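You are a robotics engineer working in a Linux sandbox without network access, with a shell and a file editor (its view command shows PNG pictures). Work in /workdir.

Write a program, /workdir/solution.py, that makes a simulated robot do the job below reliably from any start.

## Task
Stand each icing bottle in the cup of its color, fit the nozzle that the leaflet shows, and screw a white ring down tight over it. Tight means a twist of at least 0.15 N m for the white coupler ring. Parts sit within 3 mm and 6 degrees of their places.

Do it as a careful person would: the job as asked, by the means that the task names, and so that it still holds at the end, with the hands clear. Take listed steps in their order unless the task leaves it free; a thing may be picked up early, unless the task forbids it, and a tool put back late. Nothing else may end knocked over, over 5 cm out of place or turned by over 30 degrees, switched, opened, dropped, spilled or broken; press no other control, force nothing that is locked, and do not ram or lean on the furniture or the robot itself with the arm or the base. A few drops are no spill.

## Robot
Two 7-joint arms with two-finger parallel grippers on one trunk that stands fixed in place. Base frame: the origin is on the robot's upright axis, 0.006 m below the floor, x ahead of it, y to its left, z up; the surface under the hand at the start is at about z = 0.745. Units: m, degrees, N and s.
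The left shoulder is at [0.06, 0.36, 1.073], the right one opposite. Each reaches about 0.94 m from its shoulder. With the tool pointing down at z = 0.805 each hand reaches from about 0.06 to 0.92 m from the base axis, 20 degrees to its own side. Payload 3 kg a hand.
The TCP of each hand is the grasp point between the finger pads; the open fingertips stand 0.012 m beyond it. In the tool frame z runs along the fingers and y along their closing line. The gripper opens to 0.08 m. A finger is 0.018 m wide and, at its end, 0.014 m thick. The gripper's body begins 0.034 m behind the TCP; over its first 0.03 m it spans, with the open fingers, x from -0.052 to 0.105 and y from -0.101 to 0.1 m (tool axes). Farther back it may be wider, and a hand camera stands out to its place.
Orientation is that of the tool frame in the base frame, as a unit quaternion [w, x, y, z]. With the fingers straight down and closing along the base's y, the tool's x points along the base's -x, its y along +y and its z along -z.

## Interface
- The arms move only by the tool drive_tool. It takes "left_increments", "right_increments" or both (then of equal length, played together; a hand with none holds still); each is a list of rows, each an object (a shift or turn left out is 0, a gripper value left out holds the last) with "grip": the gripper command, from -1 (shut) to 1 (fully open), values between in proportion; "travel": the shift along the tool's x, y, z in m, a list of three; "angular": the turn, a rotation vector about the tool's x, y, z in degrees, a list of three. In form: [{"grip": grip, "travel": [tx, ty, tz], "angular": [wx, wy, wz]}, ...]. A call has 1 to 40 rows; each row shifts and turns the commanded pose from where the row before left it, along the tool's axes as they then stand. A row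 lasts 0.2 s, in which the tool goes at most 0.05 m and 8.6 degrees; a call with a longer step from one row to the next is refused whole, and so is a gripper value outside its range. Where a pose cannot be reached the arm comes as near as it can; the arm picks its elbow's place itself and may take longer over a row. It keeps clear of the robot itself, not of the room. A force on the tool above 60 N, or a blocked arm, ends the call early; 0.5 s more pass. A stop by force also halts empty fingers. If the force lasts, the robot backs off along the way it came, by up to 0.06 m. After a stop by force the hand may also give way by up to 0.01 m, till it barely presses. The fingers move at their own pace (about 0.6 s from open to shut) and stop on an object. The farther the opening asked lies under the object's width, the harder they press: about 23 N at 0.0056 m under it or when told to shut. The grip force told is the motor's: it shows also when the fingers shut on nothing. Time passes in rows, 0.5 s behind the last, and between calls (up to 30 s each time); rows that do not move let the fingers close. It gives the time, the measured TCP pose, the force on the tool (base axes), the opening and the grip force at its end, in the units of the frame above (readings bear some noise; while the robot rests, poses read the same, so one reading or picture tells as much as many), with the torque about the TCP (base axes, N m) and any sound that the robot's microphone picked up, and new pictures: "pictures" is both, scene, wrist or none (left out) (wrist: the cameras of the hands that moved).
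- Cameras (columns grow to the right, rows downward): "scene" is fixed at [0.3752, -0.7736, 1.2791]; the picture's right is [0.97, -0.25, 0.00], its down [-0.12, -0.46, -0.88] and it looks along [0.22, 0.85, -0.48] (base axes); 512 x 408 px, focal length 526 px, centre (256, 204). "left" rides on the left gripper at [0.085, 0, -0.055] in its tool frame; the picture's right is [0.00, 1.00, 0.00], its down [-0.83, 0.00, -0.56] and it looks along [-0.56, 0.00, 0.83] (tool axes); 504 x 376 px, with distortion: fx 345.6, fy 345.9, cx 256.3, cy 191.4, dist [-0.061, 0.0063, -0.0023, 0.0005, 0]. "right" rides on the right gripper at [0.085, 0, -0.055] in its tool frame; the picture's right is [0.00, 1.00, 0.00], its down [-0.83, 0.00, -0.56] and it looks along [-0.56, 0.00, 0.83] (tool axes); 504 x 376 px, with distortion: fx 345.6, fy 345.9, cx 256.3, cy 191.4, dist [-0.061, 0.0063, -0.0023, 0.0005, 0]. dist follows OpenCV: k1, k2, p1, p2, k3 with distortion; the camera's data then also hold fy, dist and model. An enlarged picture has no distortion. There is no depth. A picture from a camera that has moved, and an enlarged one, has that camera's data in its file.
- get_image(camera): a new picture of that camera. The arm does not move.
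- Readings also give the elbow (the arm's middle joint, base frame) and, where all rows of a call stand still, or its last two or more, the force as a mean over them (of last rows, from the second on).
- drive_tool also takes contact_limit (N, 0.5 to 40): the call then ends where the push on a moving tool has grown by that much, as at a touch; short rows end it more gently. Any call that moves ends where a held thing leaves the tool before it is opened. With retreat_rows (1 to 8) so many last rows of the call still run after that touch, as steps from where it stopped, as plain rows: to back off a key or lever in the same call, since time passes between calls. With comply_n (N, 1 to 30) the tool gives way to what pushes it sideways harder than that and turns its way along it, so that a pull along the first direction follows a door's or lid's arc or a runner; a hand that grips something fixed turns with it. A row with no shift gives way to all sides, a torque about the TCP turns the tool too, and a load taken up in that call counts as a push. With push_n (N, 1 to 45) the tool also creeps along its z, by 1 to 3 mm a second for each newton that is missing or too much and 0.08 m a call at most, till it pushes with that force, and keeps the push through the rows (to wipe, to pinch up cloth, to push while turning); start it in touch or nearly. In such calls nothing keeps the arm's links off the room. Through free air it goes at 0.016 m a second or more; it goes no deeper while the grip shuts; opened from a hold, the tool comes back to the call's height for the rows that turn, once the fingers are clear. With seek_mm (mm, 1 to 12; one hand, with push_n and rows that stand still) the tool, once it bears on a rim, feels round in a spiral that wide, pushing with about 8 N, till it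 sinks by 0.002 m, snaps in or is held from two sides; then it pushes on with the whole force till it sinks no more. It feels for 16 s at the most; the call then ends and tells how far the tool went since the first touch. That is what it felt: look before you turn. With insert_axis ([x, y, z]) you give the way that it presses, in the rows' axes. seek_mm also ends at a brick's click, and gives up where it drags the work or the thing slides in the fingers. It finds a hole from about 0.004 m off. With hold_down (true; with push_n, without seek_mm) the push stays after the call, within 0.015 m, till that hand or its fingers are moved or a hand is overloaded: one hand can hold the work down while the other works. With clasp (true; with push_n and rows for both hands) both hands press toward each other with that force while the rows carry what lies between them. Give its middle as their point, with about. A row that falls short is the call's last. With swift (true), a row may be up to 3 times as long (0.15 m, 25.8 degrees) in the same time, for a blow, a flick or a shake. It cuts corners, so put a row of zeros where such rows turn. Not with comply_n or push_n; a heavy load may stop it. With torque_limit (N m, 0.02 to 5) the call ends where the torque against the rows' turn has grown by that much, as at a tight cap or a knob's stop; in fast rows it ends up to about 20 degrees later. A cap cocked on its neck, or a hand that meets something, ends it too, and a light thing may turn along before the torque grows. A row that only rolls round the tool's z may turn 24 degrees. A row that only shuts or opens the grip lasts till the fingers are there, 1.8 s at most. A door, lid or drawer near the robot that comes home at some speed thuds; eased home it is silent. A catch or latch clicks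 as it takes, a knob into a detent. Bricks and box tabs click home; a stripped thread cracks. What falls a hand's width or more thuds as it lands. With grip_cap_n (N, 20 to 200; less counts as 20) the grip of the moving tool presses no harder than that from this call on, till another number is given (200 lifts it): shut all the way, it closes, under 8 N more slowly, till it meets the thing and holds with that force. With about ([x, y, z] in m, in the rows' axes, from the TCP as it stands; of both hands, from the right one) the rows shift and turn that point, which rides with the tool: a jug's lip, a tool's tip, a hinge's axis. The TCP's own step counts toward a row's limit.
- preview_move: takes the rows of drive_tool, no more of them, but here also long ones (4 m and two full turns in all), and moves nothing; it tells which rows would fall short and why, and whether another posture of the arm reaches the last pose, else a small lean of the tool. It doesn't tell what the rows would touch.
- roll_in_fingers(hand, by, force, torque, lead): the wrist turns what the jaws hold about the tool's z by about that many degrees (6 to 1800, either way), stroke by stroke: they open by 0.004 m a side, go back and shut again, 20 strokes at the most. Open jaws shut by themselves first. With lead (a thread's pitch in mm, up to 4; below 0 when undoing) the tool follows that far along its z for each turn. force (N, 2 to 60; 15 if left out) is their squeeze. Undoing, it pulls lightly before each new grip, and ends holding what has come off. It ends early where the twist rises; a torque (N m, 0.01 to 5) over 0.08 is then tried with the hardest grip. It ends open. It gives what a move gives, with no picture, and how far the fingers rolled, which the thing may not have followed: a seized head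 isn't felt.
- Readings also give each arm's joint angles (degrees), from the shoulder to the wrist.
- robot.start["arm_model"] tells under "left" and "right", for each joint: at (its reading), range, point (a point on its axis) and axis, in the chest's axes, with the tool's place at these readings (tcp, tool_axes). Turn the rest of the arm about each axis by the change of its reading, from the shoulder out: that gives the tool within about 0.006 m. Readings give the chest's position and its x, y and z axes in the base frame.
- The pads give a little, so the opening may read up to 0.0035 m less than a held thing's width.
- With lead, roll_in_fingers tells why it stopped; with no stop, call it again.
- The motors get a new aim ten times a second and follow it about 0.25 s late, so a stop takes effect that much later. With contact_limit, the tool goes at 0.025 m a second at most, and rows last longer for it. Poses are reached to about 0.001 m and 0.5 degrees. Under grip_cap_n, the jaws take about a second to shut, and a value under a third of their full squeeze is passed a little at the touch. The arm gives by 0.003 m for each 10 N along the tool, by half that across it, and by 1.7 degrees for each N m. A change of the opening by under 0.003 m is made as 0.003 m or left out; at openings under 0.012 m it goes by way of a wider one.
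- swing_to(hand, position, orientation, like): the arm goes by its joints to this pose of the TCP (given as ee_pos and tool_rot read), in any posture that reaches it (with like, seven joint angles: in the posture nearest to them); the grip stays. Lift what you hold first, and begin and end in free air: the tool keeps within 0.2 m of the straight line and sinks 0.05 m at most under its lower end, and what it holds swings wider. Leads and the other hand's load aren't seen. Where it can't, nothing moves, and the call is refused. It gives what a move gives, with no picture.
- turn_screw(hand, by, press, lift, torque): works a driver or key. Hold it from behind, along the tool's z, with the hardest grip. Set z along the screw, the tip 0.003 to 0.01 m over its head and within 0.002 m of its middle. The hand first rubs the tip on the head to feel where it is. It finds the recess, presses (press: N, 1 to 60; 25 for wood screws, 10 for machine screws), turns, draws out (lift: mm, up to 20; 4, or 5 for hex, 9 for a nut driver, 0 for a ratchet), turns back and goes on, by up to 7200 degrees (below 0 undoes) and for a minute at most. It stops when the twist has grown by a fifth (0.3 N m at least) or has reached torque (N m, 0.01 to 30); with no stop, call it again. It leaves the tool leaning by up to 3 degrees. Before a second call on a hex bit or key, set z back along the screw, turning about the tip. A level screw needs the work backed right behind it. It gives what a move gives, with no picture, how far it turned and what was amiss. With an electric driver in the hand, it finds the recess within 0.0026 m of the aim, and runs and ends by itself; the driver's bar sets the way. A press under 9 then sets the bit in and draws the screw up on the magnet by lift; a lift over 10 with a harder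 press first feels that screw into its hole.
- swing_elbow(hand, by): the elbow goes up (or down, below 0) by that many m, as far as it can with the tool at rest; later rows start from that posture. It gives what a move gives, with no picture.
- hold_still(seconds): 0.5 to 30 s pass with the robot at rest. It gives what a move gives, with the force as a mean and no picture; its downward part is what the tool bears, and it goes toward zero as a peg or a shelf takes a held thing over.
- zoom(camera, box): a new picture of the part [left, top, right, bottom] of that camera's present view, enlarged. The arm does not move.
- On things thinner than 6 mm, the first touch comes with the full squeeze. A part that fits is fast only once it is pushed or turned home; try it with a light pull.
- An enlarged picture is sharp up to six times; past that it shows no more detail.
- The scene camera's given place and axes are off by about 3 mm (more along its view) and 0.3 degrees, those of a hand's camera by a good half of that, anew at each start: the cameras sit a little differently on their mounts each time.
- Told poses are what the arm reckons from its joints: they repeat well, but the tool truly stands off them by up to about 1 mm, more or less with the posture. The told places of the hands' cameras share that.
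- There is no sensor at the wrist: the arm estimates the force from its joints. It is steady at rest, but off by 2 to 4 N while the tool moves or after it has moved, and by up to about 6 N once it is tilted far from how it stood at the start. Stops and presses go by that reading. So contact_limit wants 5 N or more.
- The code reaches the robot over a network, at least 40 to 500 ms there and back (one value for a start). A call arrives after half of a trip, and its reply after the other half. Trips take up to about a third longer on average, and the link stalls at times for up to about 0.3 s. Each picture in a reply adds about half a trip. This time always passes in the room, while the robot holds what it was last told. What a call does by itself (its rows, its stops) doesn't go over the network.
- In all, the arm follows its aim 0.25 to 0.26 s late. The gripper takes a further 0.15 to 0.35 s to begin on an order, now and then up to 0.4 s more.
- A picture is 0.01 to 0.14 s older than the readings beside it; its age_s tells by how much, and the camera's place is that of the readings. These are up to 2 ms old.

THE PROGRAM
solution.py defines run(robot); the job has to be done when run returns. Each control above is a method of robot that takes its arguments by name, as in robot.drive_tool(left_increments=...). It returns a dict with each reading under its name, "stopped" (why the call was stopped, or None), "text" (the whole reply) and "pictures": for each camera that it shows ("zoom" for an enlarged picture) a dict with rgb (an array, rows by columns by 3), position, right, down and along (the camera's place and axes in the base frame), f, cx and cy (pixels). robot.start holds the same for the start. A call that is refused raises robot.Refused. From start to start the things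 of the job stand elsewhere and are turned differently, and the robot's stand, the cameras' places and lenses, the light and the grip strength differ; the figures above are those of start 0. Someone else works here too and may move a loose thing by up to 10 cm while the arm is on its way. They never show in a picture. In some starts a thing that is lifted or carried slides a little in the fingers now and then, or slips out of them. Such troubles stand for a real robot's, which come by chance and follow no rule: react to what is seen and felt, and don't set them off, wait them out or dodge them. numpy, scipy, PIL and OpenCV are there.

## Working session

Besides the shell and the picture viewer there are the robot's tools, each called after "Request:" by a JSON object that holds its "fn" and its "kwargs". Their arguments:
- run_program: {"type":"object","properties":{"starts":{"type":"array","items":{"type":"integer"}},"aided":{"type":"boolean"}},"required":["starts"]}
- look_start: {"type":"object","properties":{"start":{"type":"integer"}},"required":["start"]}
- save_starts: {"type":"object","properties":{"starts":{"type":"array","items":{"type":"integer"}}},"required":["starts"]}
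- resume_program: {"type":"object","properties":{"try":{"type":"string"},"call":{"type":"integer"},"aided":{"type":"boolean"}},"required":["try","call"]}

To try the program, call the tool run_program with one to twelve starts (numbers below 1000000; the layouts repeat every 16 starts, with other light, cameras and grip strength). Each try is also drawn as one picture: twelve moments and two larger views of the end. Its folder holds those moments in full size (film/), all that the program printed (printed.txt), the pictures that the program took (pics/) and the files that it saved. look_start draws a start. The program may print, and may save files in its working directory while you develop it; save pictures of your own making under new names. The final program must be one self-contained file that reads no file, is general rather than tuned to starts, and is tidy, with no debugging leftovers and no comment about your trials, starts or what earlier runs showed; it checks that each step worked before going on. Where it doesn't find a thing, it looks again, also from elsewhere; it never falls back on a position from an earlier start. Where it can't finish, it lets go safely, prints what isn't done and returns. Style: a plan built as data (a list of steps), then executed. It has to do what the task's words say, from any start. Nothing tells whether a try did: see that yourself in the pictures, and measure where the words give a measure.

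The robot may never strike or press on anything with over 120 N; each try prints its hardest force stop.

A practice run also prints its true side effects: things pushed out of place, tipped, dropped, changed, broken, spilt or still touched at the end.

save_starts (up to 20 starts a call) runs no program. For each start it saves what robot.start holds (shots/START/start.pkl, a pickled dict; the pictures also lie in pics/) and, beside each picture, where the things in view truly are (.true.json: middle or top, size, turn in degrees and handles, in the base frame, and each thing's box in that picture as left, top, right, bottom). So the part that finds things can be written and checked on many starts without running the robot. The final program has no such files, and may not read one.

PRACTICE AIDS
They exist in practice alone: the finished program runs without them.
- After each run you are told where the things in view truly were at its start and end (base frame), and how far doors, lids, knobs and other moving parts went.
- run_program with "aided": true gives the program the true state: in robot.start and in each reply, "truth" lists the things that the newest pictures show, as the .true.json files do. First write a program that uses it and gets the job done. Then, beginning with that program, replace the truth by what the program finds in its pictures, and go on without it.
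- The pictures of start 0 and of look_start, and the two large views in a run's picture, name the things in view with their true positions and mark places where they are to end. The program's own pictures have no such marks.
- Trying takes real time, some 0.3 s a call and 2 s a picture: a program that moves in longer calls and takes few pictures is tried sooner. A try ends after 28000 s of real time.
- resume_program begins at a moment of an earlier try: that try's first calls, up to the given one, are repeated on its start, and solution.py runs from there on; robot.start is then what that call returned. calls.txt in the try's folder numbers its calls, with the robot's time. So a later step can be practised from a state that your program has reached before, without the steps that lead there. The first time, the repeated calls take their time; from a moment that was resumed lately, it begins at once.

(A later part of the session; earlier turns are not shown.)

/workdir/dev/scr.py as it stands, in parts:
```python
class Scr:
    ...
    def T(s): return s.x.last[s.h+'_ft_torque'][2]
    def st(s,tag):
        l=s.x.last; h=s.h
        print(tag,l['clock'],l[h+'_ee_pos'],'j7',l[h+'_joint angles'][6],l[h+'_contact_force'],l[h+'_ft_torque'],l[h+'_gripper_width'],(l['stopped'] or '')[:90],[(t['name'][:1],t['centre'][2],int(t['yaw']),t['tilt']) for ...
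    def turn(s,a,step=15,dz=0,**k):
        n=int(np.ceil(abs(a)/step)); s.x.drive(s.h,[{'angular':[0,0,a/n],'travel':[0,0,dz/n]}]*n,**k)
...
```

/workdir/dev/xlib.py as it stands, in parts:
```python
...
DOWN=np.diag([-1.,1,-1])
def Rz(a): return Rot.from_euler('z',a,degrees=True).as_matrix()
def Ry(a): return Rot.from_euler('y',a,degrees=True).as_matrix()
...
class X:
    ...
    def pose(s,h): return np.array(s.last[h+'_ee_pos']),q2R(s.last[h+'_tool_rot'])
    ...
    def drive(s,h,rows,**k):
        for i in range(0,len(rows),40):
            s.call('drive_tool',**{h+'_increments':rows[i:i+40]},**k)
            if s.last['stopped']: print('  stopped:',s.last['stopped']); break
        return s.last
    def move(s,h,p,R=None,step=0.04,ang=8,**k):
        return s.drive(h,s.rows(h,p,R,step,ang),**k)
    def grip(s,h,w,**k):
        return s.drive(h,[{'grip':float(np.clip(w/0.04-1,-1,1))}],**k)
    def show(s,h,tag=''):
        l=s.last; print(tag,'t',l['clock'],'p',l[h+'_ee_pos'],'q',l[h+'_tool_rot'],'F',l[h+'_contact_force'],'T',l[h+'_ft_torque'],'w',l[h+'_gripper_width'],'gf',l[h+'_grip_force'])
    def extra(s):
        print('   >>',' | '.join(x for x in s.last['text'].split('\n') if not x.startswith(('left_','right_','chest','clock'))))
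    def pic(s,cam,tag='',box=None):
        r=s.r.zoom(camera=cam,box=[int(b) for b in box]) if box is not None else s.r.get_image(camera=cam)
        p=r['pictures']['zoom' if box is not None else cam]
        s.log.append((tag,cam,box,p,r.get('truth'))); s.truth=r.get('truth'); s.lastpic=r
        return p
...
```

```bash
cd /workdir && R=$(ls -d runs/* | tail -1); cat $R/printed.txt | tr -d ",'" | tr -s ' '
```

```text
0 55.0 [0.6552 0.0279 0.8391] j7 35.7 [0.8 1.3 -0.4] [-0.13 0.0 0.18] 0.0389 stopped in row 22 (right hand): the force on the tool changed by as much as was asked; the [(y 0.79 -24 1) (s 0.843 -111 1) (w 0.828 -121 1)] rel 263 off [0. 0. 0.]
run 71.2 [0.6555 0.0269 0.8354] j7 115.0 [-0.6 -0.9 8.9] [-0.1 0.07 0.02] 0.0389 [(y 0.79 -26 0) (s 0.843 -113 0) (w 0.824 179 0)] rel 205 off [-0.7 -0.1 -6.3]
run 82.8 [0.6556 0.0272 0.833] j7 114.6 [-1.3 -2.8 11.0] [0.09 0.18 0.12] 0.0389 [(y 0.79 -28 0) (s 0.843 -115 0) (w 0.822 -151 0)] rel 237 off [-0.8 -0.3 -5.9]
run 94.5 [0.6555 0.0267 0.8311] j7 114.9 [1.0 -3.6 8.4] [0.02 0.14 0.09] 0.0389 [(y 0.79 173 0) (s 0.843 86 0) (w 0.82 -121 0)] rel 66 off [-0.5 0. -5.2]
ready 101.0 [0.6547 0.028 0.831] j7 -111.3 [-0.2 0.4 -0.9] [0.16 0.06 0.09] 0.038 [(y 0.79 173 0) (s 0.843 86 0) (w 0.82 -121 0)] rel 66 off [0. 0. 0.]
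fwd10 104.5 [0.6554 0.0272 0.8309] j7 -88.5 [0.5 0.7 10.8] [-0.17 0.28 0.01] 0.038 [(y 0.79 151 0) (s 0.843 64 0) (w 0.82 -146 0)] rel 63 off [-0.8 -0.7 -7.2]
 unload dT 0.06
fwd15 108.6 [0.6551 0.0283 0.8308] j7 -65.8 [0.7 -1.3 13.2] [-0.05 0.2 0.1] 0.038 [(y 0.79 128 0) (s 0.843 41 0) (w 0.82 -171 0)] rel 61 off [-1. -0.7 -8.2]
 unload dT 0.12
fwd20 113.7 [0.6562 0.0286 0.8308] j7 -43.3 [-0.9 0.1 19.4] [-0.12 0.0 0.07] 0.038 [(y 0.79 108 0) (s 0.843 20 0) (w 0.82 164 0)] rel 56 off [ -0.9 -2. -13.1]
 unload dT 0.06
fwd25 118.7 [0.6552 0.0275 0.8307] j7 -20.7 [-0.4 -1.1 23.0] [0.06 0.11 0.16] 0.038 [(y 0.79 85 0) (s 0.843 -3 0) (w 0.82 138 0)] rel 53 off [ -2.8 -2.3 -15.9]
 unload dT 0.09
fwd30 123.7 [0.6554 0.0278 0.8299] j7 1.8 [1.0 -0.3 29.5] [-0.16 0.04 0.27] 0.038 [(y 0.79 63 0) (s 0.843 -25 0) (w 0.82 113 0)] rel 50 off [ -3.4 -2.2 -18.9]
 unload dT 0.2
back10 127.9 [0.6554 0.0282 0.8299] j7 -11.4 [2.5 0.5 7.4] [0.19 -0.19 0.02] 0.038 [(y 0.79 77 0) (s 0.843 -11 0) (w 0.82 127 0)] rel 50 off [-1. -0.8 -6. ]
back15 130.0 [0.6554 0.0284 0.8301] j7 -24.8 [-0.3 -0.7 14.7] [-0.08 -0.14 -0.24] 0.038 [(y 0.79 92 0) (s 0.843 3 0) (w 0.82 142 0)] rel 50 off [ -1.5 -1.5 -10. ]
back20 132.1 [0.6551 0.0285 0.8299] j7 -38.1 [1.4 1.5 19.9] [-0.03 0.03 -0.14] 0.0378 [(y 0.79 107 0) (s 0.843 18 0) (w 0.82 156 0)] rel 49 off [ -2.2 -2.3 -12.7]
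back25 134.2 [0.6549 0.0284 0.8296] j7 -51.7 [1.4 1.7 22.6] [0.0 0.35 -0.14] 0.0378 [(y 0.79 121 0) (s 0.843 32 0) (w 0.82 171 0)] rel 50 off [ -2.5 -2.8 -15.4]
back30 136.3 [0.6549 0.0285 0.8295] j7 -65.1 [0.5 2.6 28.9] [0.01 0.38 -0.13] 0.0378 [(y 0.79 135 0) (s 0.843 46 0) (w 0.82 -174 0)] rel 51 off [ -2.8 -3.4 -19.2]
back35 138.4 [0.655 0.0287 0.8295] j7 -78.5 [-0.4 1.4 34.6] [-0.06 0.56 -0.32] 0.0378 [(y 0.79 147 0) (s 0.843 58 0) (w 0.82 -160 0)] rel 53 off [ -3.1 -3.7 -22.4]
fwd45 145.2 [0.6566 0.0282 0.8276] j7 10.3 [0.8 1.7 40.6] [-0.01 -0.11 0.28] 0.038 [(y 0.79 55 0) (s 0.843 -32 0) (w 0.82 102 0)] rel 47 off [ -3.6 -5. -30.1]
 unload dT 0.17
back10 149.5 [0.6556 0.0285 0.8276] j7 -2.5 [3.3 -0.1 9.5] [0.22 0.19 0.02] 0.0378 [(y 0.79 69 0) (s 0.843 -18 0) (w 0.82 116 0)] rel 47 off [-0.7 -1.5 -9.3]
back15 151.6 [0.656 0.0286 0.8276] j7 -16.4 [-0.3 0.7 14.7] [0.13 0.08 -0.13] 0.0378 [(y 0.79 84 0) (s 0.843 -3 0) (w 0.82 131 0)] rel 47 off [ -0.9 -2.3 -12.2]
back20 154.6 [0.6551 0.0282 0.8272] j7 -29.6 [3.7 3.5 19.6] [0.12 0.36 0.0] 0.0378 [(y 0.79 99 0) (s 0.842 11 0) (w 0.82 146 0)] rel 47 off [ -2.4 -3.2 -16.5]
back25 156.7 [0.6552 0.0286 0.8271] j7 -43.0 [2.8 3.6 17.5] [0.09 0.19 -0.1] 0.0378 [(y 0.79 114 0) (s 0.842 26 0) (w 0.82 160 0)] rel 46 off [ -2.2 -3.1 -19.3]
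back30 161.1 [0.6551 0.0286 0.827] j7 -56.6 [-0.2 3.3 31.1] [-0.19 0.36 -0.09] 0.0378 [(y 0.79 128 0) (s 0.842 41 0) (w 0.82 175 0)] rel 47 off [ -3.2 -3.4 -22.6]
back35 163.2 [0.655 0.0286 0.8269] j7 -70.0 [2.1 -0.2 33.8] [0.02 0.52 -0.25] 0.0378 [(y 0.79 142 0) (s 0.842 55 0) (w 0.82 -170 0)] rel 48 off [ -3.6 -3.5 -24.6]
back40 165.3 [0.6548 0.0286 0.8268] j7 -83.7 [-1.0 0.0 39.8] [-0.3 0.45 -0.21] 0.0378 [(y 0.79 154 0) (s 0.842 69 0) (w 0.82 -155 0)] rel 51 off [ -3.7 -4.5 -27.9]
back45 167.4 [0.655 0.0282 0.8263] j7 -97.1 [1.3 2.8 40.3] [-0.07 0.53 -0.25] 0.038 [(y 0.789 168 0) (s 0.841 84 0) (w 0.819 -140 0)] rel 52 off [ -4.2 -5.3 -30.6]
 
```

```bash
cd /workdir && grep -n " 101.0 s" runs/014_start48/calls.txt; cat > dev/e9.py <<'E'
def run(robot):
    x=X(robot); h='right'; s=Scr(x,h,[0.655,0.0275]); Z=0.7453; S=0.954
    s.st('0'); x.grip(h,0.056)
    p,R=x.pose(h); yaw=np.degrees(np.arctan2(-R[1,0],-R[0,0])); print(yaw)
    s.turn((yaw-(186.3+18)+180)%360-180,24); x.grip(h,0); s.st('ready')
    az=6.3; th=48; u=Rz(az)@[1,0,0]; RL=Rz(az)@Ry(th-90)@DOWN
    c=np.array([0.655,0.0275,Z+0.0223*S+0.012]); rad=0.025*S+0.0147
    def sh(t): x.show('left',t); print('    ',x.last['left_joint angles'],x.last['left_elbow'],x.last['right_elbow']); x.extra()
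    x.move('left',c-u*(rad+0.08)+[0,0.1,0.15],RL); sh('a')
    x.grip('left',0)
    x.move('left',c-u*(rad+0.06)+[0,0,0.06],RL); sh('b')
    x.move('left',c-u*(rad+0.03)+[0,0,0.01],RL,step=0.02); sh('c')
    x.move('left',c-u*(rad+0.01),RL,step=0.01); sh('d')
    x.pic('scene','s',[130,100,340,280])
    x.move('left',c-u*(rad-0.01),RL,step=0.002,contact_limit=8); sh('e'); s.st('e')
    x.drive('left',[{'travel':(RL.T@u*0.002).tolist()}]*2); sh('f'); s.st('f')
    x.pic('scene','s',[130,100,340,280]); x.pic('scene'); x.pic('left')
    for i in range(9):
        s.turn(4); s.st('t'); x.extra(); print('    L',x.last['left_contact_force'])
    print(' '*3000)
E
cat dev/xlib.py dev/scr.py dev/e9.py > solution.py
```

```text
63:63 101.0 s drive_tool
```

```bash
cd /workdir; ls; ls dev runs; cat dev/xlib.py; cat dev/scr.py; cat dev/e9.py
```

```text
dev
pics
runs
shots
solution.py
start0
dev:
e1.py
e2.py
e3.py
e3b.py
e4.py
e5.py
e6.py
e7.py
e8.py
e9.py
g.py
m_scene0.png
m_scene1.png
meas.py
mont.py
montage.py
scr.py
truths.py
v.png
xlib.py

runs:
003_start0
004_start0
005_start0
006_start0
007_start0
007_start16
007_start32
008_start0
009_start48
009_start64
010_start64
011_start64
012_start64
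013_start64
014_start48
import numpy as np, pickle, os, json
from scipy.spatial.transform import Rotation as Rot
np.set_printoptions(precision=4,suppress=True,linewidth=160)
def q2R(q): return Rot.from_quat([q[1],q[2],q[3],q[0]]).as_matrix()
def R2q(R):
    q=Rot.from_matrix(R).as_quat(); return [q[3],q[0],q[1],q[2]]
DOWN=np.diag([-1.,1,-1])
def Rz(a): return Rot.from_euler('z',a,degrees=True).as_matrix()
def Ry(a): return Rot.from_euler('y',a,degrees=True).as_matrix()
def Rx(a): return Rot.from_euler('x',a,degrees=True).as_matrix()
class X:
    def __init__(s,robot):
        s.r=robot; s.last=robot.start; s.n=0; s.log=[]
    def pose(s,h): return np.array(s.last[h+'_ee_pos']),q2R(s.last[h+'_tool_rot'])
    def rows(s,h,p,R=None,step=0.04,ang=8,frm=None):
        p0,R0=frm or s.pose(h)
        if R is None: R=R0
        p=np.array(p,float)
        rv=Rot.from_matrix(R0.T@R).as_rotvec(degrees=True)
        n=max(1,int(np.ceil(np.linalg.norm(p-p0)/step)),int(np.ceil(np.linalg.norm(rv)/ang)))
        out=[];Rc=R0
        for i in range(n):
            out.append({'travel':(Rc.T@(p-p0)/n).tolist(),'angular':(rv/n).tolist()})
            Rc=Rc@Rot.from_rotvec(rv/n,degrees=True).as_matrix()
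        return out
    def call(s,name,**k):
        s.last=getattr(s.r,name)(**k); return s.last
    def drive(s,h,rows,**k):
        for i in range(0,len(rows),40):
            s.call('drive_tool',**{h+'_increments':rows[i:i+40]},**k)
            if s.last['stopped']: print('  stopped:',s.last['stopped']); break
        return s.last
    def move(s,h,p,R=None,step=0.04,ang=8,**k):
        return s.drive(h,s.rows(h,p,R,step,ang),**k)
    def grip(s,h,w,**k):
        return s.drive(h,[{'grip':float(np.clip(w/0.04-1,-1,1))}],**k)
    def show(s,h,tag=''):
        l=s.last; print(tag,'t',l['clock'],'p',l[h+'_ee_pos'],'q',l[h+'_tool_rot'],'F',l[h+'_contact_force'],'T',l[h+'_ft_torque'],'w',l[h+'_gripper_width'],'gf',l[h+'_grip_force'])
    def extra(s):
        print('   >>',' | '.join(x for x in s.last['text'].split('\n') if not x.startswith(('left_','right_','chest','clock'))))
    def pic(s,cam,tag='',box=None):
        r=s.r.zoom(camera=cam,box=[int(b) for b in box]) if box is not None else s.r.get_image(camera=cam)
        p=r['pictures']['zoom' if box is not None else cam]
        s.log.append((tag,cam,box,p,r.get('truth'))); s.truth=r.get('truth'); s.lastpic=r
        return p
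    def save(s,name='log.pkl'): pickle.dump(s.log,open(name,'wb'))
def proj(p,X):
    d=np.array(X)-p['position']; z=d@p['along']; x=d@p['right']/z; y=d@p['down']/z
    if 'dist' in p:
        k1,k2,p1,p2,k3=p['dist']; r2=x*x+y*y; g=1+k1*r2+k2*r2*r2
        x,y=x*g+2*p1*x*y+p2*(r2+2*x*x),y*g+p1*(r2+2*y*y)+2*p2*x*y
    return np.array([p['f']*x+p['cx'],p.get('fy',p['f'])*y+p['cy']]).T
CAMP=np.array([0.085,0,-0.055]); CAMA=np.array([-0.5639,0,0.8259])
def campose(target,dist,elev,yaw=0):
    # camera looks at target from 'elev' degrees above the horizontal
    R=Rz(yaw)@Ry(elev-55.7)@DOWN
    c=np.array(target)-dist*(R@CAMA)
    return c-R@CAMP,R
class Scr:
    def __init__(s,x,h,cup): s.x=x; s.h=h; s.cup=np.array(cup); s.off=np.zeros(3); s.c=x.pose(h)[0]
    def near(s): return [t for t in s.x.last.get('truth',[]) if np.hypot(*(np.array(t['centre'][:2])-s.cup))<0.02]
    def rel(s): n=s.near(); return int(n[2]['yaw']-n[0]['yaw'])%360
    def F(s): return np.array(s.x.last[s.h+'_contact_force'])
    def T(s): return s.x.last[s.h+'_ft_torque'][2]
    def st(s,tag):
        l=s.x.last; h=s.h
        print(tag,l['clock'],l[h+'_ee_pos'],'j7',l[h+'_joint angles'][6],l[h+'_contact_force'],l[h+'_ft_torque'],l[h+'_gripper_width'],(l['stopped'] or '')[:90],[(t['name'][:1],t['centre'][2],int(t['yaw']),t['tilt']) for t in s.near()],'rel',s.rel(),'off',(s.off*1e3).round(1))
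    def turn(s,a,step=15,dz=0,**k):
        n=int(np.ceil(abs(a)/step)); s.x.drive(s.h,[{'angular':[0,0,a/n],'travel':[0,0,dz/n]}]*n,**k)
    def shift(s,d,n=2):
        d=np.array(d); R=s.x.pose(s.h)[1]; s.x.drive(s.h,[{'travel':(R.T@d/n).tolist()}]*n); s.off=s.off+d
    def press(s,P,it=3):
        for i in range(it):
            F=s.F(); p=s.x.pose(s.h)[0]; dF=P-F[2]
            rad=p[:2]-[0.06,-0.36 if s.h=='right' else 0.36]; rad/=np.linalg.norm(rad)
            if i and abs(dF)<2 and np.linalg.norm(F[:2])<3: break
            s.shift(np.r_[-rad*dF*0.00013+F[:2]*0.0002+0.7*(s.c-p)[:2],-dF*0.00052],2 if abs(dF)<12 else 4)
    def relax(s): s.shift(-s.off,3)
def run(robot):
    x=X(robot); h='right'; s=Scr(x,h,[0.655,0.0275]); Z=0.7453; S=0.954
    s.st('0'); x.grip(h,0.056)
    p,R=x.pose(h); yaw=np.degrees(np.arctan2(-R[1,0],-R[0,0])); print(yaw)
    s.turn((yaw-(186.3+18)+180)%360-180,24); x.grip(h,0); s.st('ready')
    az=6.3; th=48; u=Rz(az)@[1,0,0]; RL=Rz(az)@Ry(th-90)@DOWN
    c=np.array([0.655,0.0275,Z+0.0223*S+0.012]); rad=0.025*S+0.0147
    def sh(t): x.show('left',t); print('    ',x.last['left_joint angles'],x.last['left_elbow'],x.last['right_elbow']); x.extra()
    x.move('left',c-u*(rad+0.08)+[0,0.1,0.15],RL); sh('a')
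    x.grip('left',0)
    x.move('left',c-u*(rad+0.06)+[0,0,0.06],RL); sh('b')
    x.move('left',c-u*(rad+0.03)+[0,0,0.01],RL,step=0.02); sh('c')
    x.move('left',c-u*(rad+0.01),RL,step=0.01); sh('d')
    x.pic('scene','s',[130,100,340,280])
    x.move('left',c-u*(rad-0.01),RL,step=0.002,contact_limit=8); sh('e'); s.st('e')
    x.drive('left',[{'travel':(RL.T@u*0.002).tolist()}]*2); sh('f'); s.st('f')
    x.pic('scene','s',[130,100,340,280]); x.pic('scene'); x.pic('left')
    for i in range(9):
        s.turn(4); s.st('t'); x.extra(); print('    L',x.last['left_contact_force'])
    print(' '*3000)
```

```bash
cd /workdir; cat dev/xlib.py dev/scr.py dev/e9.py > solution.py
```

```text
(no output)
```

Request:
{"fn": "resume_program", "kwargs": {"try": "014_start48", "call": 63, "aided": true}}

```text
start 48: the program ran to its end; ended at 123 s after 23 calls; force stops 0; side effects: ib bottle1 is still touched; ib ring1 is still touched; picture: runs/015_start48/film.png
truly, at the start (base frame, m): pink icing bottle middle [0.73, 0.175, 0.786], turned -68.0 degrees; gold star nozzle middle [0.519, -0.066, 0.765], turned 117.0 degrees; yellow icing bottle middle [0.641, 0.297, 0.786], turned -24.0 degrees; silver round nozzle middle [0.619, -0.281, 0.765], turned -99.0 degrees; green icing bottle middle [0.538, 0.212, 0.786], turned -22.0 degrees; blue ribbon nozzle middle [0.562, 0.07, 0.765], turned 121.0 degrees; white coupler ring middle [0.749, 0.105, 0.753], turned 13.0 degrees; white coupler ring middle [0.66, -0.172, 0.753], turned -121.0 degrees; white coupler ring middle [0.705, -0.313, 0.753], turned -53.0 degrees; nozzle peg board middle [0.772, -0.211, 0.754], turned -84.0 degrees; leaflet middle [0.906, 0.178, 0.88], turned -79.0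 degrees
truly, at the end (base frame, m): pink icing bottle middle [0.73, 0.175, 0.786], turned -68.0 degrees; gold star nozzle middle [0.519, -0.066, 0.765], turned 117.0 degrees; yellow icing bottle middle [0.658, 0.028, 0.79], turned 137.0 degrees; silver round nozzle middle [0.657, 0.028, 0.843], turned 50.0 degrees; green icing bottle middle [0.538, 0.212, 0.786], turned -22.0 degrees; blue ribbon nozzle middle [0.562, 0.07, 0.765], turned 121.0 degrees; white coupler ring middle [0.749, 0.105, 0.753], turned 13.0 degrees; white coupler ring middle [0.658, 0.028, 0.82], turned -157.0 degrees; white coupler ring middle [0.705, -0.313, 0.753], turned -53.0 degrees; nozzle peg board middle [0.772, -0.211, 0.754], turned -84.0 degrees; leaflet middle [0.906, 0.178, 0.88], turned -79.0 degrees
```

```bash
cd /workdir; cat runs/015_start48/printed.txt | cut -c1-420; ls runs/015_start48/pics
```

```text
0 101.0 [0.6549, 0.028, 0.8311] j7 -111.3 [-0.2, 0.4, -0.9] [0.16, 0.06, 0.09] 0.038  [('y', 0.79, 173, 0), ('s', 0.843, 86, 0), ('w', 0.82, -121, 0)] rel 66 off [0. 0. 0.]
160.07713378752433
ready 104.7 [0.6551, 0.028, 0.8315] j7 -152.0 [-0.5, 0.9, 0.2] [0.04, 0.05, 0.0] 0.0389  [('y', 0.79, 173, 0), ('s', 0.843, 86, 0), ('w', 0.82, -121, 0)] rel 66 off [0. 0. 0.]
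a t 106.8 p [0.5307, 0.1321, 0.9336] q [0.332, -0.048, 0.942, 0.017] F [0.3, 0.8, -0.5] T [-0.14, -0.13, -0.15] w 0.0701 gf 0.1
     [-17.2, 5.2, 41.3, 140.8, -91.0, 21.0, 113.1] [0.1629, 0.3351, 1.3818] [0.3479, -0.29, 1.2099]
   >> left hand out of reach, approached as far as the arm can: row 7 (row 7: the arm would meet the other arm; short by 0.02 m and 3.0 degrees) | left joints allow a turn about the tool's z of: [120.0, 0.0]
b t 110.1 p [0.5569, 0.0176, 0.8389] q [0.357, -0.051, 0.933, 0.023] F [0.2, -0.7, 0.0] T [0.01, -0.17, 0.01] w 0.0 gf 49.0
     [-22.5, 53.2, 65.0, 124.5, -115.3, 64.1, 118.6] [0.342, 0.3959, 1.2339] [0.3479, -0.29, 1.2099]
   >> left joints allow a turn about the tool's z of: [50.0, 0.0]
c t 111.2 p [0.5862, 0.0193, 0.7879] q [0.357, -0.053, 0.932, 0.018] F [-1.3, 0.2, -0.7] T [-0.06, -0.22, -0.06] w 0.0 gf 48.9
     [-19.1, 60.4, 59.0, 117.9, -121.8, 62.4, 118.9] [0.3631, 0.3901, 1.1921] [0.3479, -0.29, 1.2099]
   >> left joints allow a turn about the tool's z of: [130.0, -20.0]
d t 112.4 p [0.6072, 0.0224, 0.7785] q [0.358, -0.05, 0.932, 0.02] F [-1.5, -0.2, -0.1] T [-0.12, -0.2, -0.08] w 0.0 gf 49.4
     [-18.1, 62.1, 57.2, 114.2, -122.7, 60.9, 117.0] [0.3671, 0.3872, 1.181] [0.3479, -0.29, 1.2099]
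   >> left joints allow a turn about the tool's z of: [50.0, -20.0]
  stopped: stopped in row 9 (left hand): the force on the tool changed by as much as was asked; the commanded pose now lies on the row's line, as far along as the tool got
e t 114.9 p [0.6192, 0.0231, 0.7792] q [0.355, -0.049, 0.933, 0.019] F [-2.2, -0.3, -0.9] T [-0.13, -0.26, -0.11] w 0.0 gf 48.5
     [-20.5, 66.1, 59.9, 112.7, -124.4, 62.7, 113.6] [0.3709, 0.4001, 1.1631] [0.3479, -0.29, 1.2099]
   >> left joints allow a turn about the tool's z of: [10.0, -20.0] | stopped in row 9 (left hand): the force on the tool changed by as much as was asked; the commanded pose now lies on the row's line, as far along as the tool got
e 114.9 [0.6563, 0.0274, 0.8317] j7 -152.0 [0.2, 0.1, 0.1] [0.05, 0.11, 0.04] 0.0389 stopped in row 9 (left hand): the force on the tool changed by as much as was asked; the c [('y', 0.79, 173, 0), ('s', 0.843, 86, 0), ('w', 0.82, -121, 0)] rel 66 off [0. 0. 0.]
f t 115.8 p [0.62, 0.0235, 0.7796] q [0.356, -0.052, 0.933, 0.018] F [-7.3, 0.0, 0.1] T [-0.09, -0.33, -0.25] w 0.0 gf 48.3
     [-21.1, 67.0, 60.6, 112.7, -125.0, 63.5, 113.5] [0.3719, 0.4031, 1.1588] [0.3479, -0.29, 1.2099]
   >> left joints allow a turn about the tool's z of: [0.0, -20.0]
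f 115.8 [0.6567, 0.0273, 0.8317] j7 -152.0 [2.1, 0.4, 0.1] [0.07, 0.06, 0.02] 0.0389  [('y', 0.79, 173, 0), ('s', 0.843, 86, 0), ('w', 0.82, -121, 0)] rel 66 off [0. 0. 0.]
t 116.8 [0.6568, 0.0275, 0.8316] j7 -148.5 [0.8, 1.4, -0.2] [-0.06, 0.04, 0.09] 0.0389  [('y', 0.79, 169, 0), ('s', 0.843, 82, 0), ('w', 0.82, -125, 0)] rel 66 off [0. 0. 0.]
   >> right joints allow a turn about the tool's z of: [0.0, -70.0]
    L [-7.0, -0.6, -0.4]
t 117.5 [0.6569, 0.0275, 0.8314] j7 -145.0 [1.2, 0.8, -0.7] [0.16, -0.06, 0.13] 0.0389  [('y', 0.79, 165, 0), ('s', 0.843, 78, 0), ('w', 0.82, -129, 0)] rel 66 off [0. 0. 0.]
   >> right joints allow a turn about the tool's z of: [0.0, -70.0]
    L [-7.0, -0.7, -0.2]
t 118.3 [0.6567, 0.0272, 0.8315] j7 -140.4 [2.1, 0.7, -1.0] [0.13, 0.04, -0.01] 0.0389  [('y', 0.79, 161, 0), ('s', 0.843, 74, 0), ('w', 0.82, -133, 0)] rel 66 off [0. 0. 0.]
   >> right joints allow a turn about the tool's z of: [0.0, -80.0]
    L [-7.5, -0.7, 0.0]
t 119.0 [0.6569, 0.0273, 0.8314] j7 -136.8 [1.4, 0.2, -1.2] [0.15, 0.12, -0.04] 0.0389  [('y', 0.79, 157, 0), ('s', 0.843, 70, 0), ('w', 0.82, -137, 0)] rel 66 off [0. 0. 0.]
   >> right joints allow a turn about the tool's z of: [0.0, -80.0]
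    L [-7.1, -0.3, 0.3]
t 119.8 [0.6566, 0.0277, 0.8314] j7 -132.1 [1.6, -0.3, -1.4] [0.0, 0.03, -0.05] 0.0389  [('y', 0.79, 153, 0), ('s', 0.843, 66, 0), ('w', 0.82, -141, 0)] rel 66 off [0. 0. 0.]
   >> right joints allow a turn about the tool's z of: [10.0, -80.0]
    L [-7.1, -0.8, -0.3]
t 120.5 [0.6568, 0.0275, 0.8314] j7 -128.5 [1.3, 0.9, -1.0] [0.17, -0.05, 0.01] 0.0389  [('y', 0.79, 149, 0), ('s', 0.843, 62, 0), ('w', 0.82, -145, 0)] rel 66 off [0. 0. 0.]
   >> right joints allow a turn about the tool's z of: [0.0, -90.0]
    L [-7.1, -1.0, -0.3]
t 121.3 [0.6569, 0.0275, 0.8314] j7 -124.7 [1.4, 0.6, -0.9] [0.12, 0.13, -0.15] 0.0389  [('y', 0.79, 145, 0), ('s', 0.843, 58, 0), ('w', 0.82, -149, 0)] rel 66 off [0. 0. 0.]
   >> right joints allow a turn about the tool's z of: [0.0, -90.0]
    L [-6.9, -0.9, -0.1]
t 122.0 [0.6568, 0.0276, 0.8314] j7 -120.2 [2.3, -0.6, -1.0] [0.05, 0.05, -0.07] 0.0389  [('y', 0.79, 141, 0), ('s', 0.843, 54, 0), ('w', 0.82, -153, 0)] rel 66 off [0. 0. 0.]
   >> right joints allow a turn about the tool's z of: [10.0, -100.0]
    L [-7.5, -0.4, 0.6]
t 122.8 [0.6568, 0.0275, 0.8314] j7 -116.4 [2.9, -0.3, -0.7] [0.13, -0.02, -0.12] 0.0389  [('y', 0.79, 137, 0), ('s', 0.843, 50, 0), ('w', 0.82, -157, 0)] rel 66 off [0. 0. 0.]
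   >> right joints allow a turn about the tool's z of: [0.0, -100.0]
    L [-7.8, -0.2, 0.0]
                                                                                                                                                                                                                                                                                                                                                                                                                                    
093_zoom.json
093_zoom.png
097_zoom.json
097_zoom.png
098_scene.json
098_scene.png
099_left.json
099_left.png
```

View /workdir/runs/015_start48/film.png

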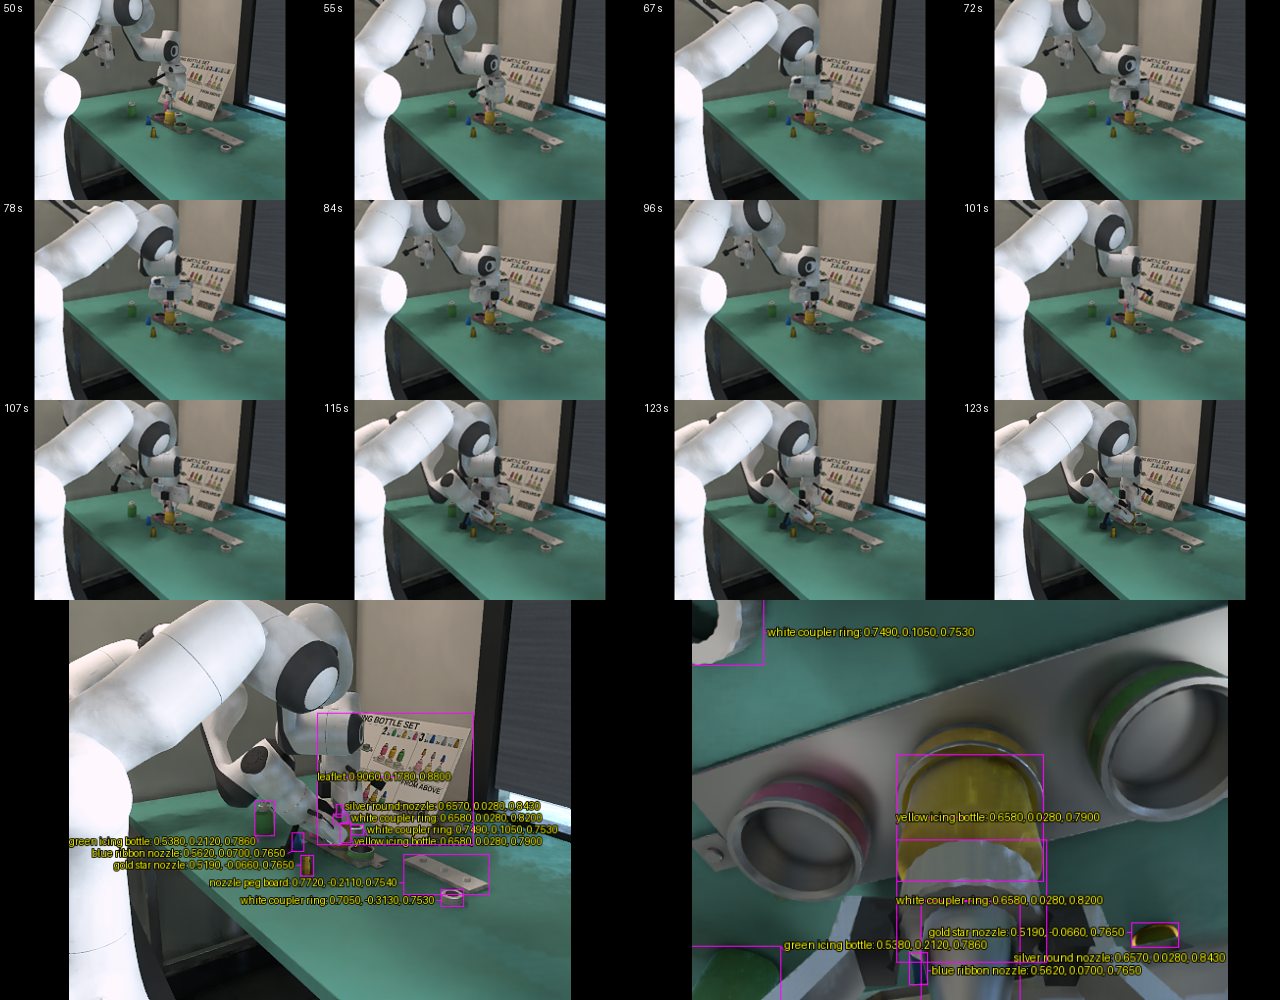

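```bash
cd /workdir; cat dev/e8.py; cat runs/014_start48/printed.txt | cut -c1-260 | head -90; sed -n 55,110p runs/014_start48/calls.txt | cut -c1-150
```

```text
def run(robot):
    x=X(robot); h='right'; s=Scr(x,h,[0.655,0.0275])
    s.st('0'); s.press(8); s.turn(90,dz=0.0007); s.relax()
    for k in range(3):
        x.grip(h,0.056); s.turn(-330,24); x.grip(h,0); s.press(10); s.turn(330,24,dz=0.0026 if k<2 else 0.0013); s.st('run'); s.relax()
    x.grip(h,0.056); s.turn(-250,24); x.grip(h,0); s.st('ready')
    def probe(sign,a=25):
        s.turn(sign*a,6); t0=s.T(); r=s.rel(); return t0,r
    for P in (10,15,20,25,30):
        s.press(P); a=probe(1); s.st('fwd%d'%P); s.relax(); print('   unload dT',round(a[0]-s.T(),2))
    for P in (10,15,20,25,30,35):
        s.press(P); a=probe(-1,15); s.st('back%d'%P)
    s.press(45); a=probe(1,100); s.st('fwd45'); s.relax(); print('   unload dT',round(a[0]-s.T(),2))
    for P in (10,15,20,25,30,35,40,45):
        s.press(P); a=probe(-1,15); s.st('back%d'%P)
    s.relax()
    print(' '*3000)
0 55.0 [0.6552, 0.0279, 0.8391] j7 35.7 [0.8, 1.3, -0.4] [-0.13, 0.0, 0.18] 0.0389 stopped in row 22 (right hand): the force on the tool changed by as much as was asked; the [('y', 0.79, -24, 1), ('s', 0.843, -111, 1), ('w', 0.828, -121, 1)] rel 263 off [0. 0.
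run 71.2 [0.6555, 0.0269, 0.8354] j7 115.0 [-0.6, -0.9, 8.9] [-0.1, 0.07, 0.02] 0.0389  [('y', 0.79, -26, 0), ('s', 0.843, -113, 0), ('w', 0.824, 179, 0)] rel 205 off [-0.7 -0.1 -6.3]
run 82.8 [0.6556, 0.0272, 0.833] j7 114.6 [-1.3, -2.8, 11.0] [0.09, 0.18, 0.12] 0.0389  [('y', 0.79, -28, 0), ('s', 0.843, -115, 0), ('w', 0.822, -151, 0)] rel 237 off [-0.8 -0.3 -5.9]
run 94.5 [0.6555, 0.0267, 0.8311] j7 114.9 [1.0, -3.6, 8.4] [0.02, 0.14, 0.09] 0.0389  [('y', 0.79, 173, 0), ('s', 0.843, 86, 0), ('w', 0.82, -121, 0)] rel 66 off [-0.5  0.  -5.2]
ready 101.0 [0.6547, 0.028, 0.831] j7 -111.3 [-0.2, 0.4, -0.9] [0.16, 0.06, 0.09] 0.038  [('y', 0.79, 173, 0), ('s', 0.843, 86, 0), ('w', 0.82, -121, 0)] rel 66 off [0. 0. 0.]
fwd10 104.5 [0.6554, 0.0272, 0.8309] j7 -88.5 [0.5, 0.7, 10.8] [-0.17, 0.28, 0.01] 0.038  [('y', 0.79, 151, 0), ('s', 0.843, 64, 0), ('w', 0.82, -146, 0)] rel 63 off [-0.8 -0.7 -7.2]
   unload dT 0.06
fwd15 108.6 [0.6551, 0.0283, 0.8308] j7 -65.8 [0.7, -1.3, 13.2] [-0.05, 0.2, 0.1] 0.038  [('y', 0.79, 128, 0), ('s', 0.843, 41, 0), ('w', 0.82, -171, 0)] rel 61 off [-1.  -0.7 -8.2]
   unload dT 0.12
fwd20 113.7 [0.6562, 0.0286, 0.8308] j7 -43.3 [-0.9, 0.1, 19.4] [-0.12, 0.0, 0.07] 0.038  [('y', 0.79, 108, 0), ('s', 0.843, 20, 0), ('w', 0.82, 164, 0)] rel 56 off [ -0.9  -2.  -13.1]
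   unload dT 0.06
fwd25 118.7 [0.6552, 0.0275, 0.8307] j7 -20.7 [-0.4, -1.1, 23.0] [0.06, 0.11, 0.16] 0.038  [('y', 0.79, 85, 0), ('s', 0.843, -3, 0), ('w', 0.82, 138, 0)] rel 53 off [ -2.8  -2.3 -15.9]
   unload dT 0.09
fwd30 123.7 [0.6554, 0.0278, 0.8299] j7 1.8 [1.0, -0.3, 29.5] [-0.16, 0.04, 0.27] 0.038  [('y', 0.79, 63, 0), ('s', 0.843, -25, 0), ('w', 0.82, 113, 0)] rel 50 off [ -3.4  -2.2 -18.9]
   unload dT 0.2
back10 127.9 [0.6554, 0.0282, 0.8299] j7 -11.4 [2.5, 0.5, 7.4] [0.19, -0.19, 0.02] 0.038  [('y', 0.79, 77, 0), ('s', 0.843, -11, 0), ('w', 0.82, 127, 0)] rel 50 off [-1.  -0.8 -6. ]
back15 130.0 [0.6554, 0.0284, 0.8301] j7 -24.8 [-0.3, -0.7, 14.7] [-0.08, -0.14, -0.24] 0.038  [('y', 0.79, 92, 0), ('s', 0.843, 3, 0), ('w', 0.82, 142, 0)] rel 50 off [ -1.5  -1.5 -10. ]
back20 132.1 [0.6551, 0.0285, 0.8299] j7 -38.1 [1.4, 1.5, 19.9] [-0.03, 0.03, -0.14] 0.0378  [('y', 0.79, 107, 0), ('s', 0.843, 18, 0), ('w', 0.82, 156, 0)] rel 49 off [ -2.2  -2.3 -12.7]
back25 134.2 [0.6549, 0.0284, 0.8296] j7 -51.7 [1.4, 1.7, 22.6] [0.0, 0.35, -0.14] 0.0378  [('y', 0.79, 121, 0), ('s', 0.843, 32, 0), ('w', 0.82, 171, 0)] rel 50 off [ -2.5  -2.8 -15.4]
back30 136.3 [0.6549, 0.0285, 0.8295] j7 -65.1 [0.5, 2.6, 28.9] [0.01, 0.38, -0.13] 0.0378  [('y', 0.79, 135, 0), ('s', 0.843, 46, 0), ('w', 0.82, -174, 0)] rel 51 off [ -2.8  -3.4 -19.2]
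back35 138.4 [0.655, 0.0287, 0.8295] j7 -78.5 [-0.4, 1.4, 34.6] [-0.06, 0.56, -0.32] 0.0378  [('y', 0.79, 147, 0), ('s', 0.843, 58, 0), ('w', 0.82, -160, 0)] rel 53 off [ -3.1  -3.7 -22.4]
fwd45 145.2 [0.6566, 0.0282, 0.8276] j7 10.3 [0.8, 1.7, 40.6] [-0.01, -0.11, 0.28] 0.038  [('y', 0.79, 55, 0), ('s', 0.843, -32, 0), ('w', 0.82, 102, 0)] rel 47 off [ -3.6  -5.  -30.1]
   unload dT 0.17
back10 149.5 [0.6556, 0.0285, 0.8276] j7 -2.5 [3.3, -0.1, 9.5] [0.22, 0.19, 0.02] 0.0378  [('y', 0.79, 69, 0), ('s', 0.843, -18, 0), ('w', 0.82, 116, 0)] rel 47 off [-0.7 -1.5 -9.3]
back15 151.6 [0.656, 0.0286, 0.8276] j7 -16.4 [-0.3, 0.7, 14.7] [0.13, 0.08, -0.13] 0.0378  [('y', 0.79, 84, 0), ('s', 0.843, -3, 0), ('w', 0.82, 131, 0)] rel 47 off [ -0.9  -2.3 -12.2]
back20 154.6 [0.6551, 0.0282, 0.8272] j7 -29.6 [3.7, 3.5, 19.6] [0.12, 0.36, 0.0] 0.0378  [('y', 0.79, 99, 0), ('s', 0.842, 11, 0), ('w', 0.82, 146, 0)] rel 47 off [ -2.4  -3.2 -16.5]
back25 156.7 [0.6552, 0.0286, 0.8271] j7 -43.0 [2.8, 3.6, 17.5] [0.09, 0.19, -0.1] 0.0378  [('y', 0.79, 114, 0), ('s', 0.842, 26, 0), ('w', 0.82, 160, 0)] rel 46 off [ -2.2  -3.1 -19.3]
back30 161.1 [0.6551, 0.0286, 0.827] j7 -56.6 [-0.2, 3.3, 31.1] [-0.19, 0.36, -0.09] 0.0378  [('y', 0.79, 128, 0), ('s', 0.842, 41, 0), ('w', 0.82, 175, 0)] rel 47 off [ -3.2  -3.4 -22.6]
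back35 163.2 [0.655, 0.0286, 0.8269] j7 -70.0 [2.1, -0.2, 33.8] [0.02, 0.52, -0.25] 0.0378  [('y', 0.79, 142, 0), ('s', 0.842, 55, 0), ('w', 0.82, -170, 0)] rel 48 off [ -3.6  -3.5 -24.6]
back40 165.3 [0.6548, 0.0286, 0.8268] j7 -83.7 [-1.0, 0.0, 39.8] [-0.3, 0.45, -0.21] 0.0378  [('y', 0.79, 154, 0), ('s', 0.842, 69, 0), ('w', 0.82, -155, 0)] rel 51 off [ -3.7  -4.5 -27.9]
back45 167.4 [0.655, 0.0282, 0.8263] j7 -97.1 [1.3, 2.8, 40.3] [-0.07, 0.53, -0.25] 0.038  [('y', 0.789, 168, 0), ('s', 0.841, 84, 0), ('w', 0.819, -140, 0)] rel 52 off [ -4.2  -5.3 -30.6]
                                                                                                                                                                                                                                                                    
55 85.1 s drive_tool
56 88.4 s drive_tool
57 90.1 s drive_tool
58 91.0 s drive_tool
59 94.5 s drive_tool
60 95.6 s drive_tool
61 96.6 s drive_tool
62 99.3 s drive_tool
63 101.0 s drive_tool
64 101.9 s drive_tool
65 102.9 s drive_tool
66 104.5 s drive_tool
67 105.7 s drive_tool
68 107.0 s drive_tool
69 108.6 s drive_tool
70 109.7 s drive_tool
71 111.1 s drive_tool
72 112.2 s drive_tool
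73 113.7 s drive_tool
74 114.9 s drive_tool
75 116.2 s drive_tool
76 117.2 s drive_tool
77 118.7 s drive_tool
78 119.9 s drive_tool
79 121.2 s drive_tool
80 122.2 s drive_tool
81 123.7 s drive_tool
82 124.9 s drive_tool
83 125.8 s drive_tool
84 126.8 s drive_tool
85 127.9 s drive_tool
86 128.8 s drive_tool
87 130.0 s drive_tool
88 130.9 s drive_tool
89 132.1 s drive_tool
90 133.0 s drive_tool
91 134.2 s drive_tool
92 135.1 s drive_tool
93 136.3 s drive_tool
94 137.2 s drive_tool
95 138.4 s drive_tool
96 139.3 s drive_tool
97 140.3 s drive_tool
98 141.2 s drive_tool
99 145.2 s drive_tool
100 146.4 s drive_tool
101 147.4 s drive_tool
102 148.3 s drive_tool
103 149.5 s drive_tool
104 150.4 s drive_tool
105 151.6 s drive_tool
106 152.5 s drive_tool
107 153.5 s drive_tool
108 154.6 s drive_tool
109 155.6 s drive_tool
110 156.7 s drive_tool
```

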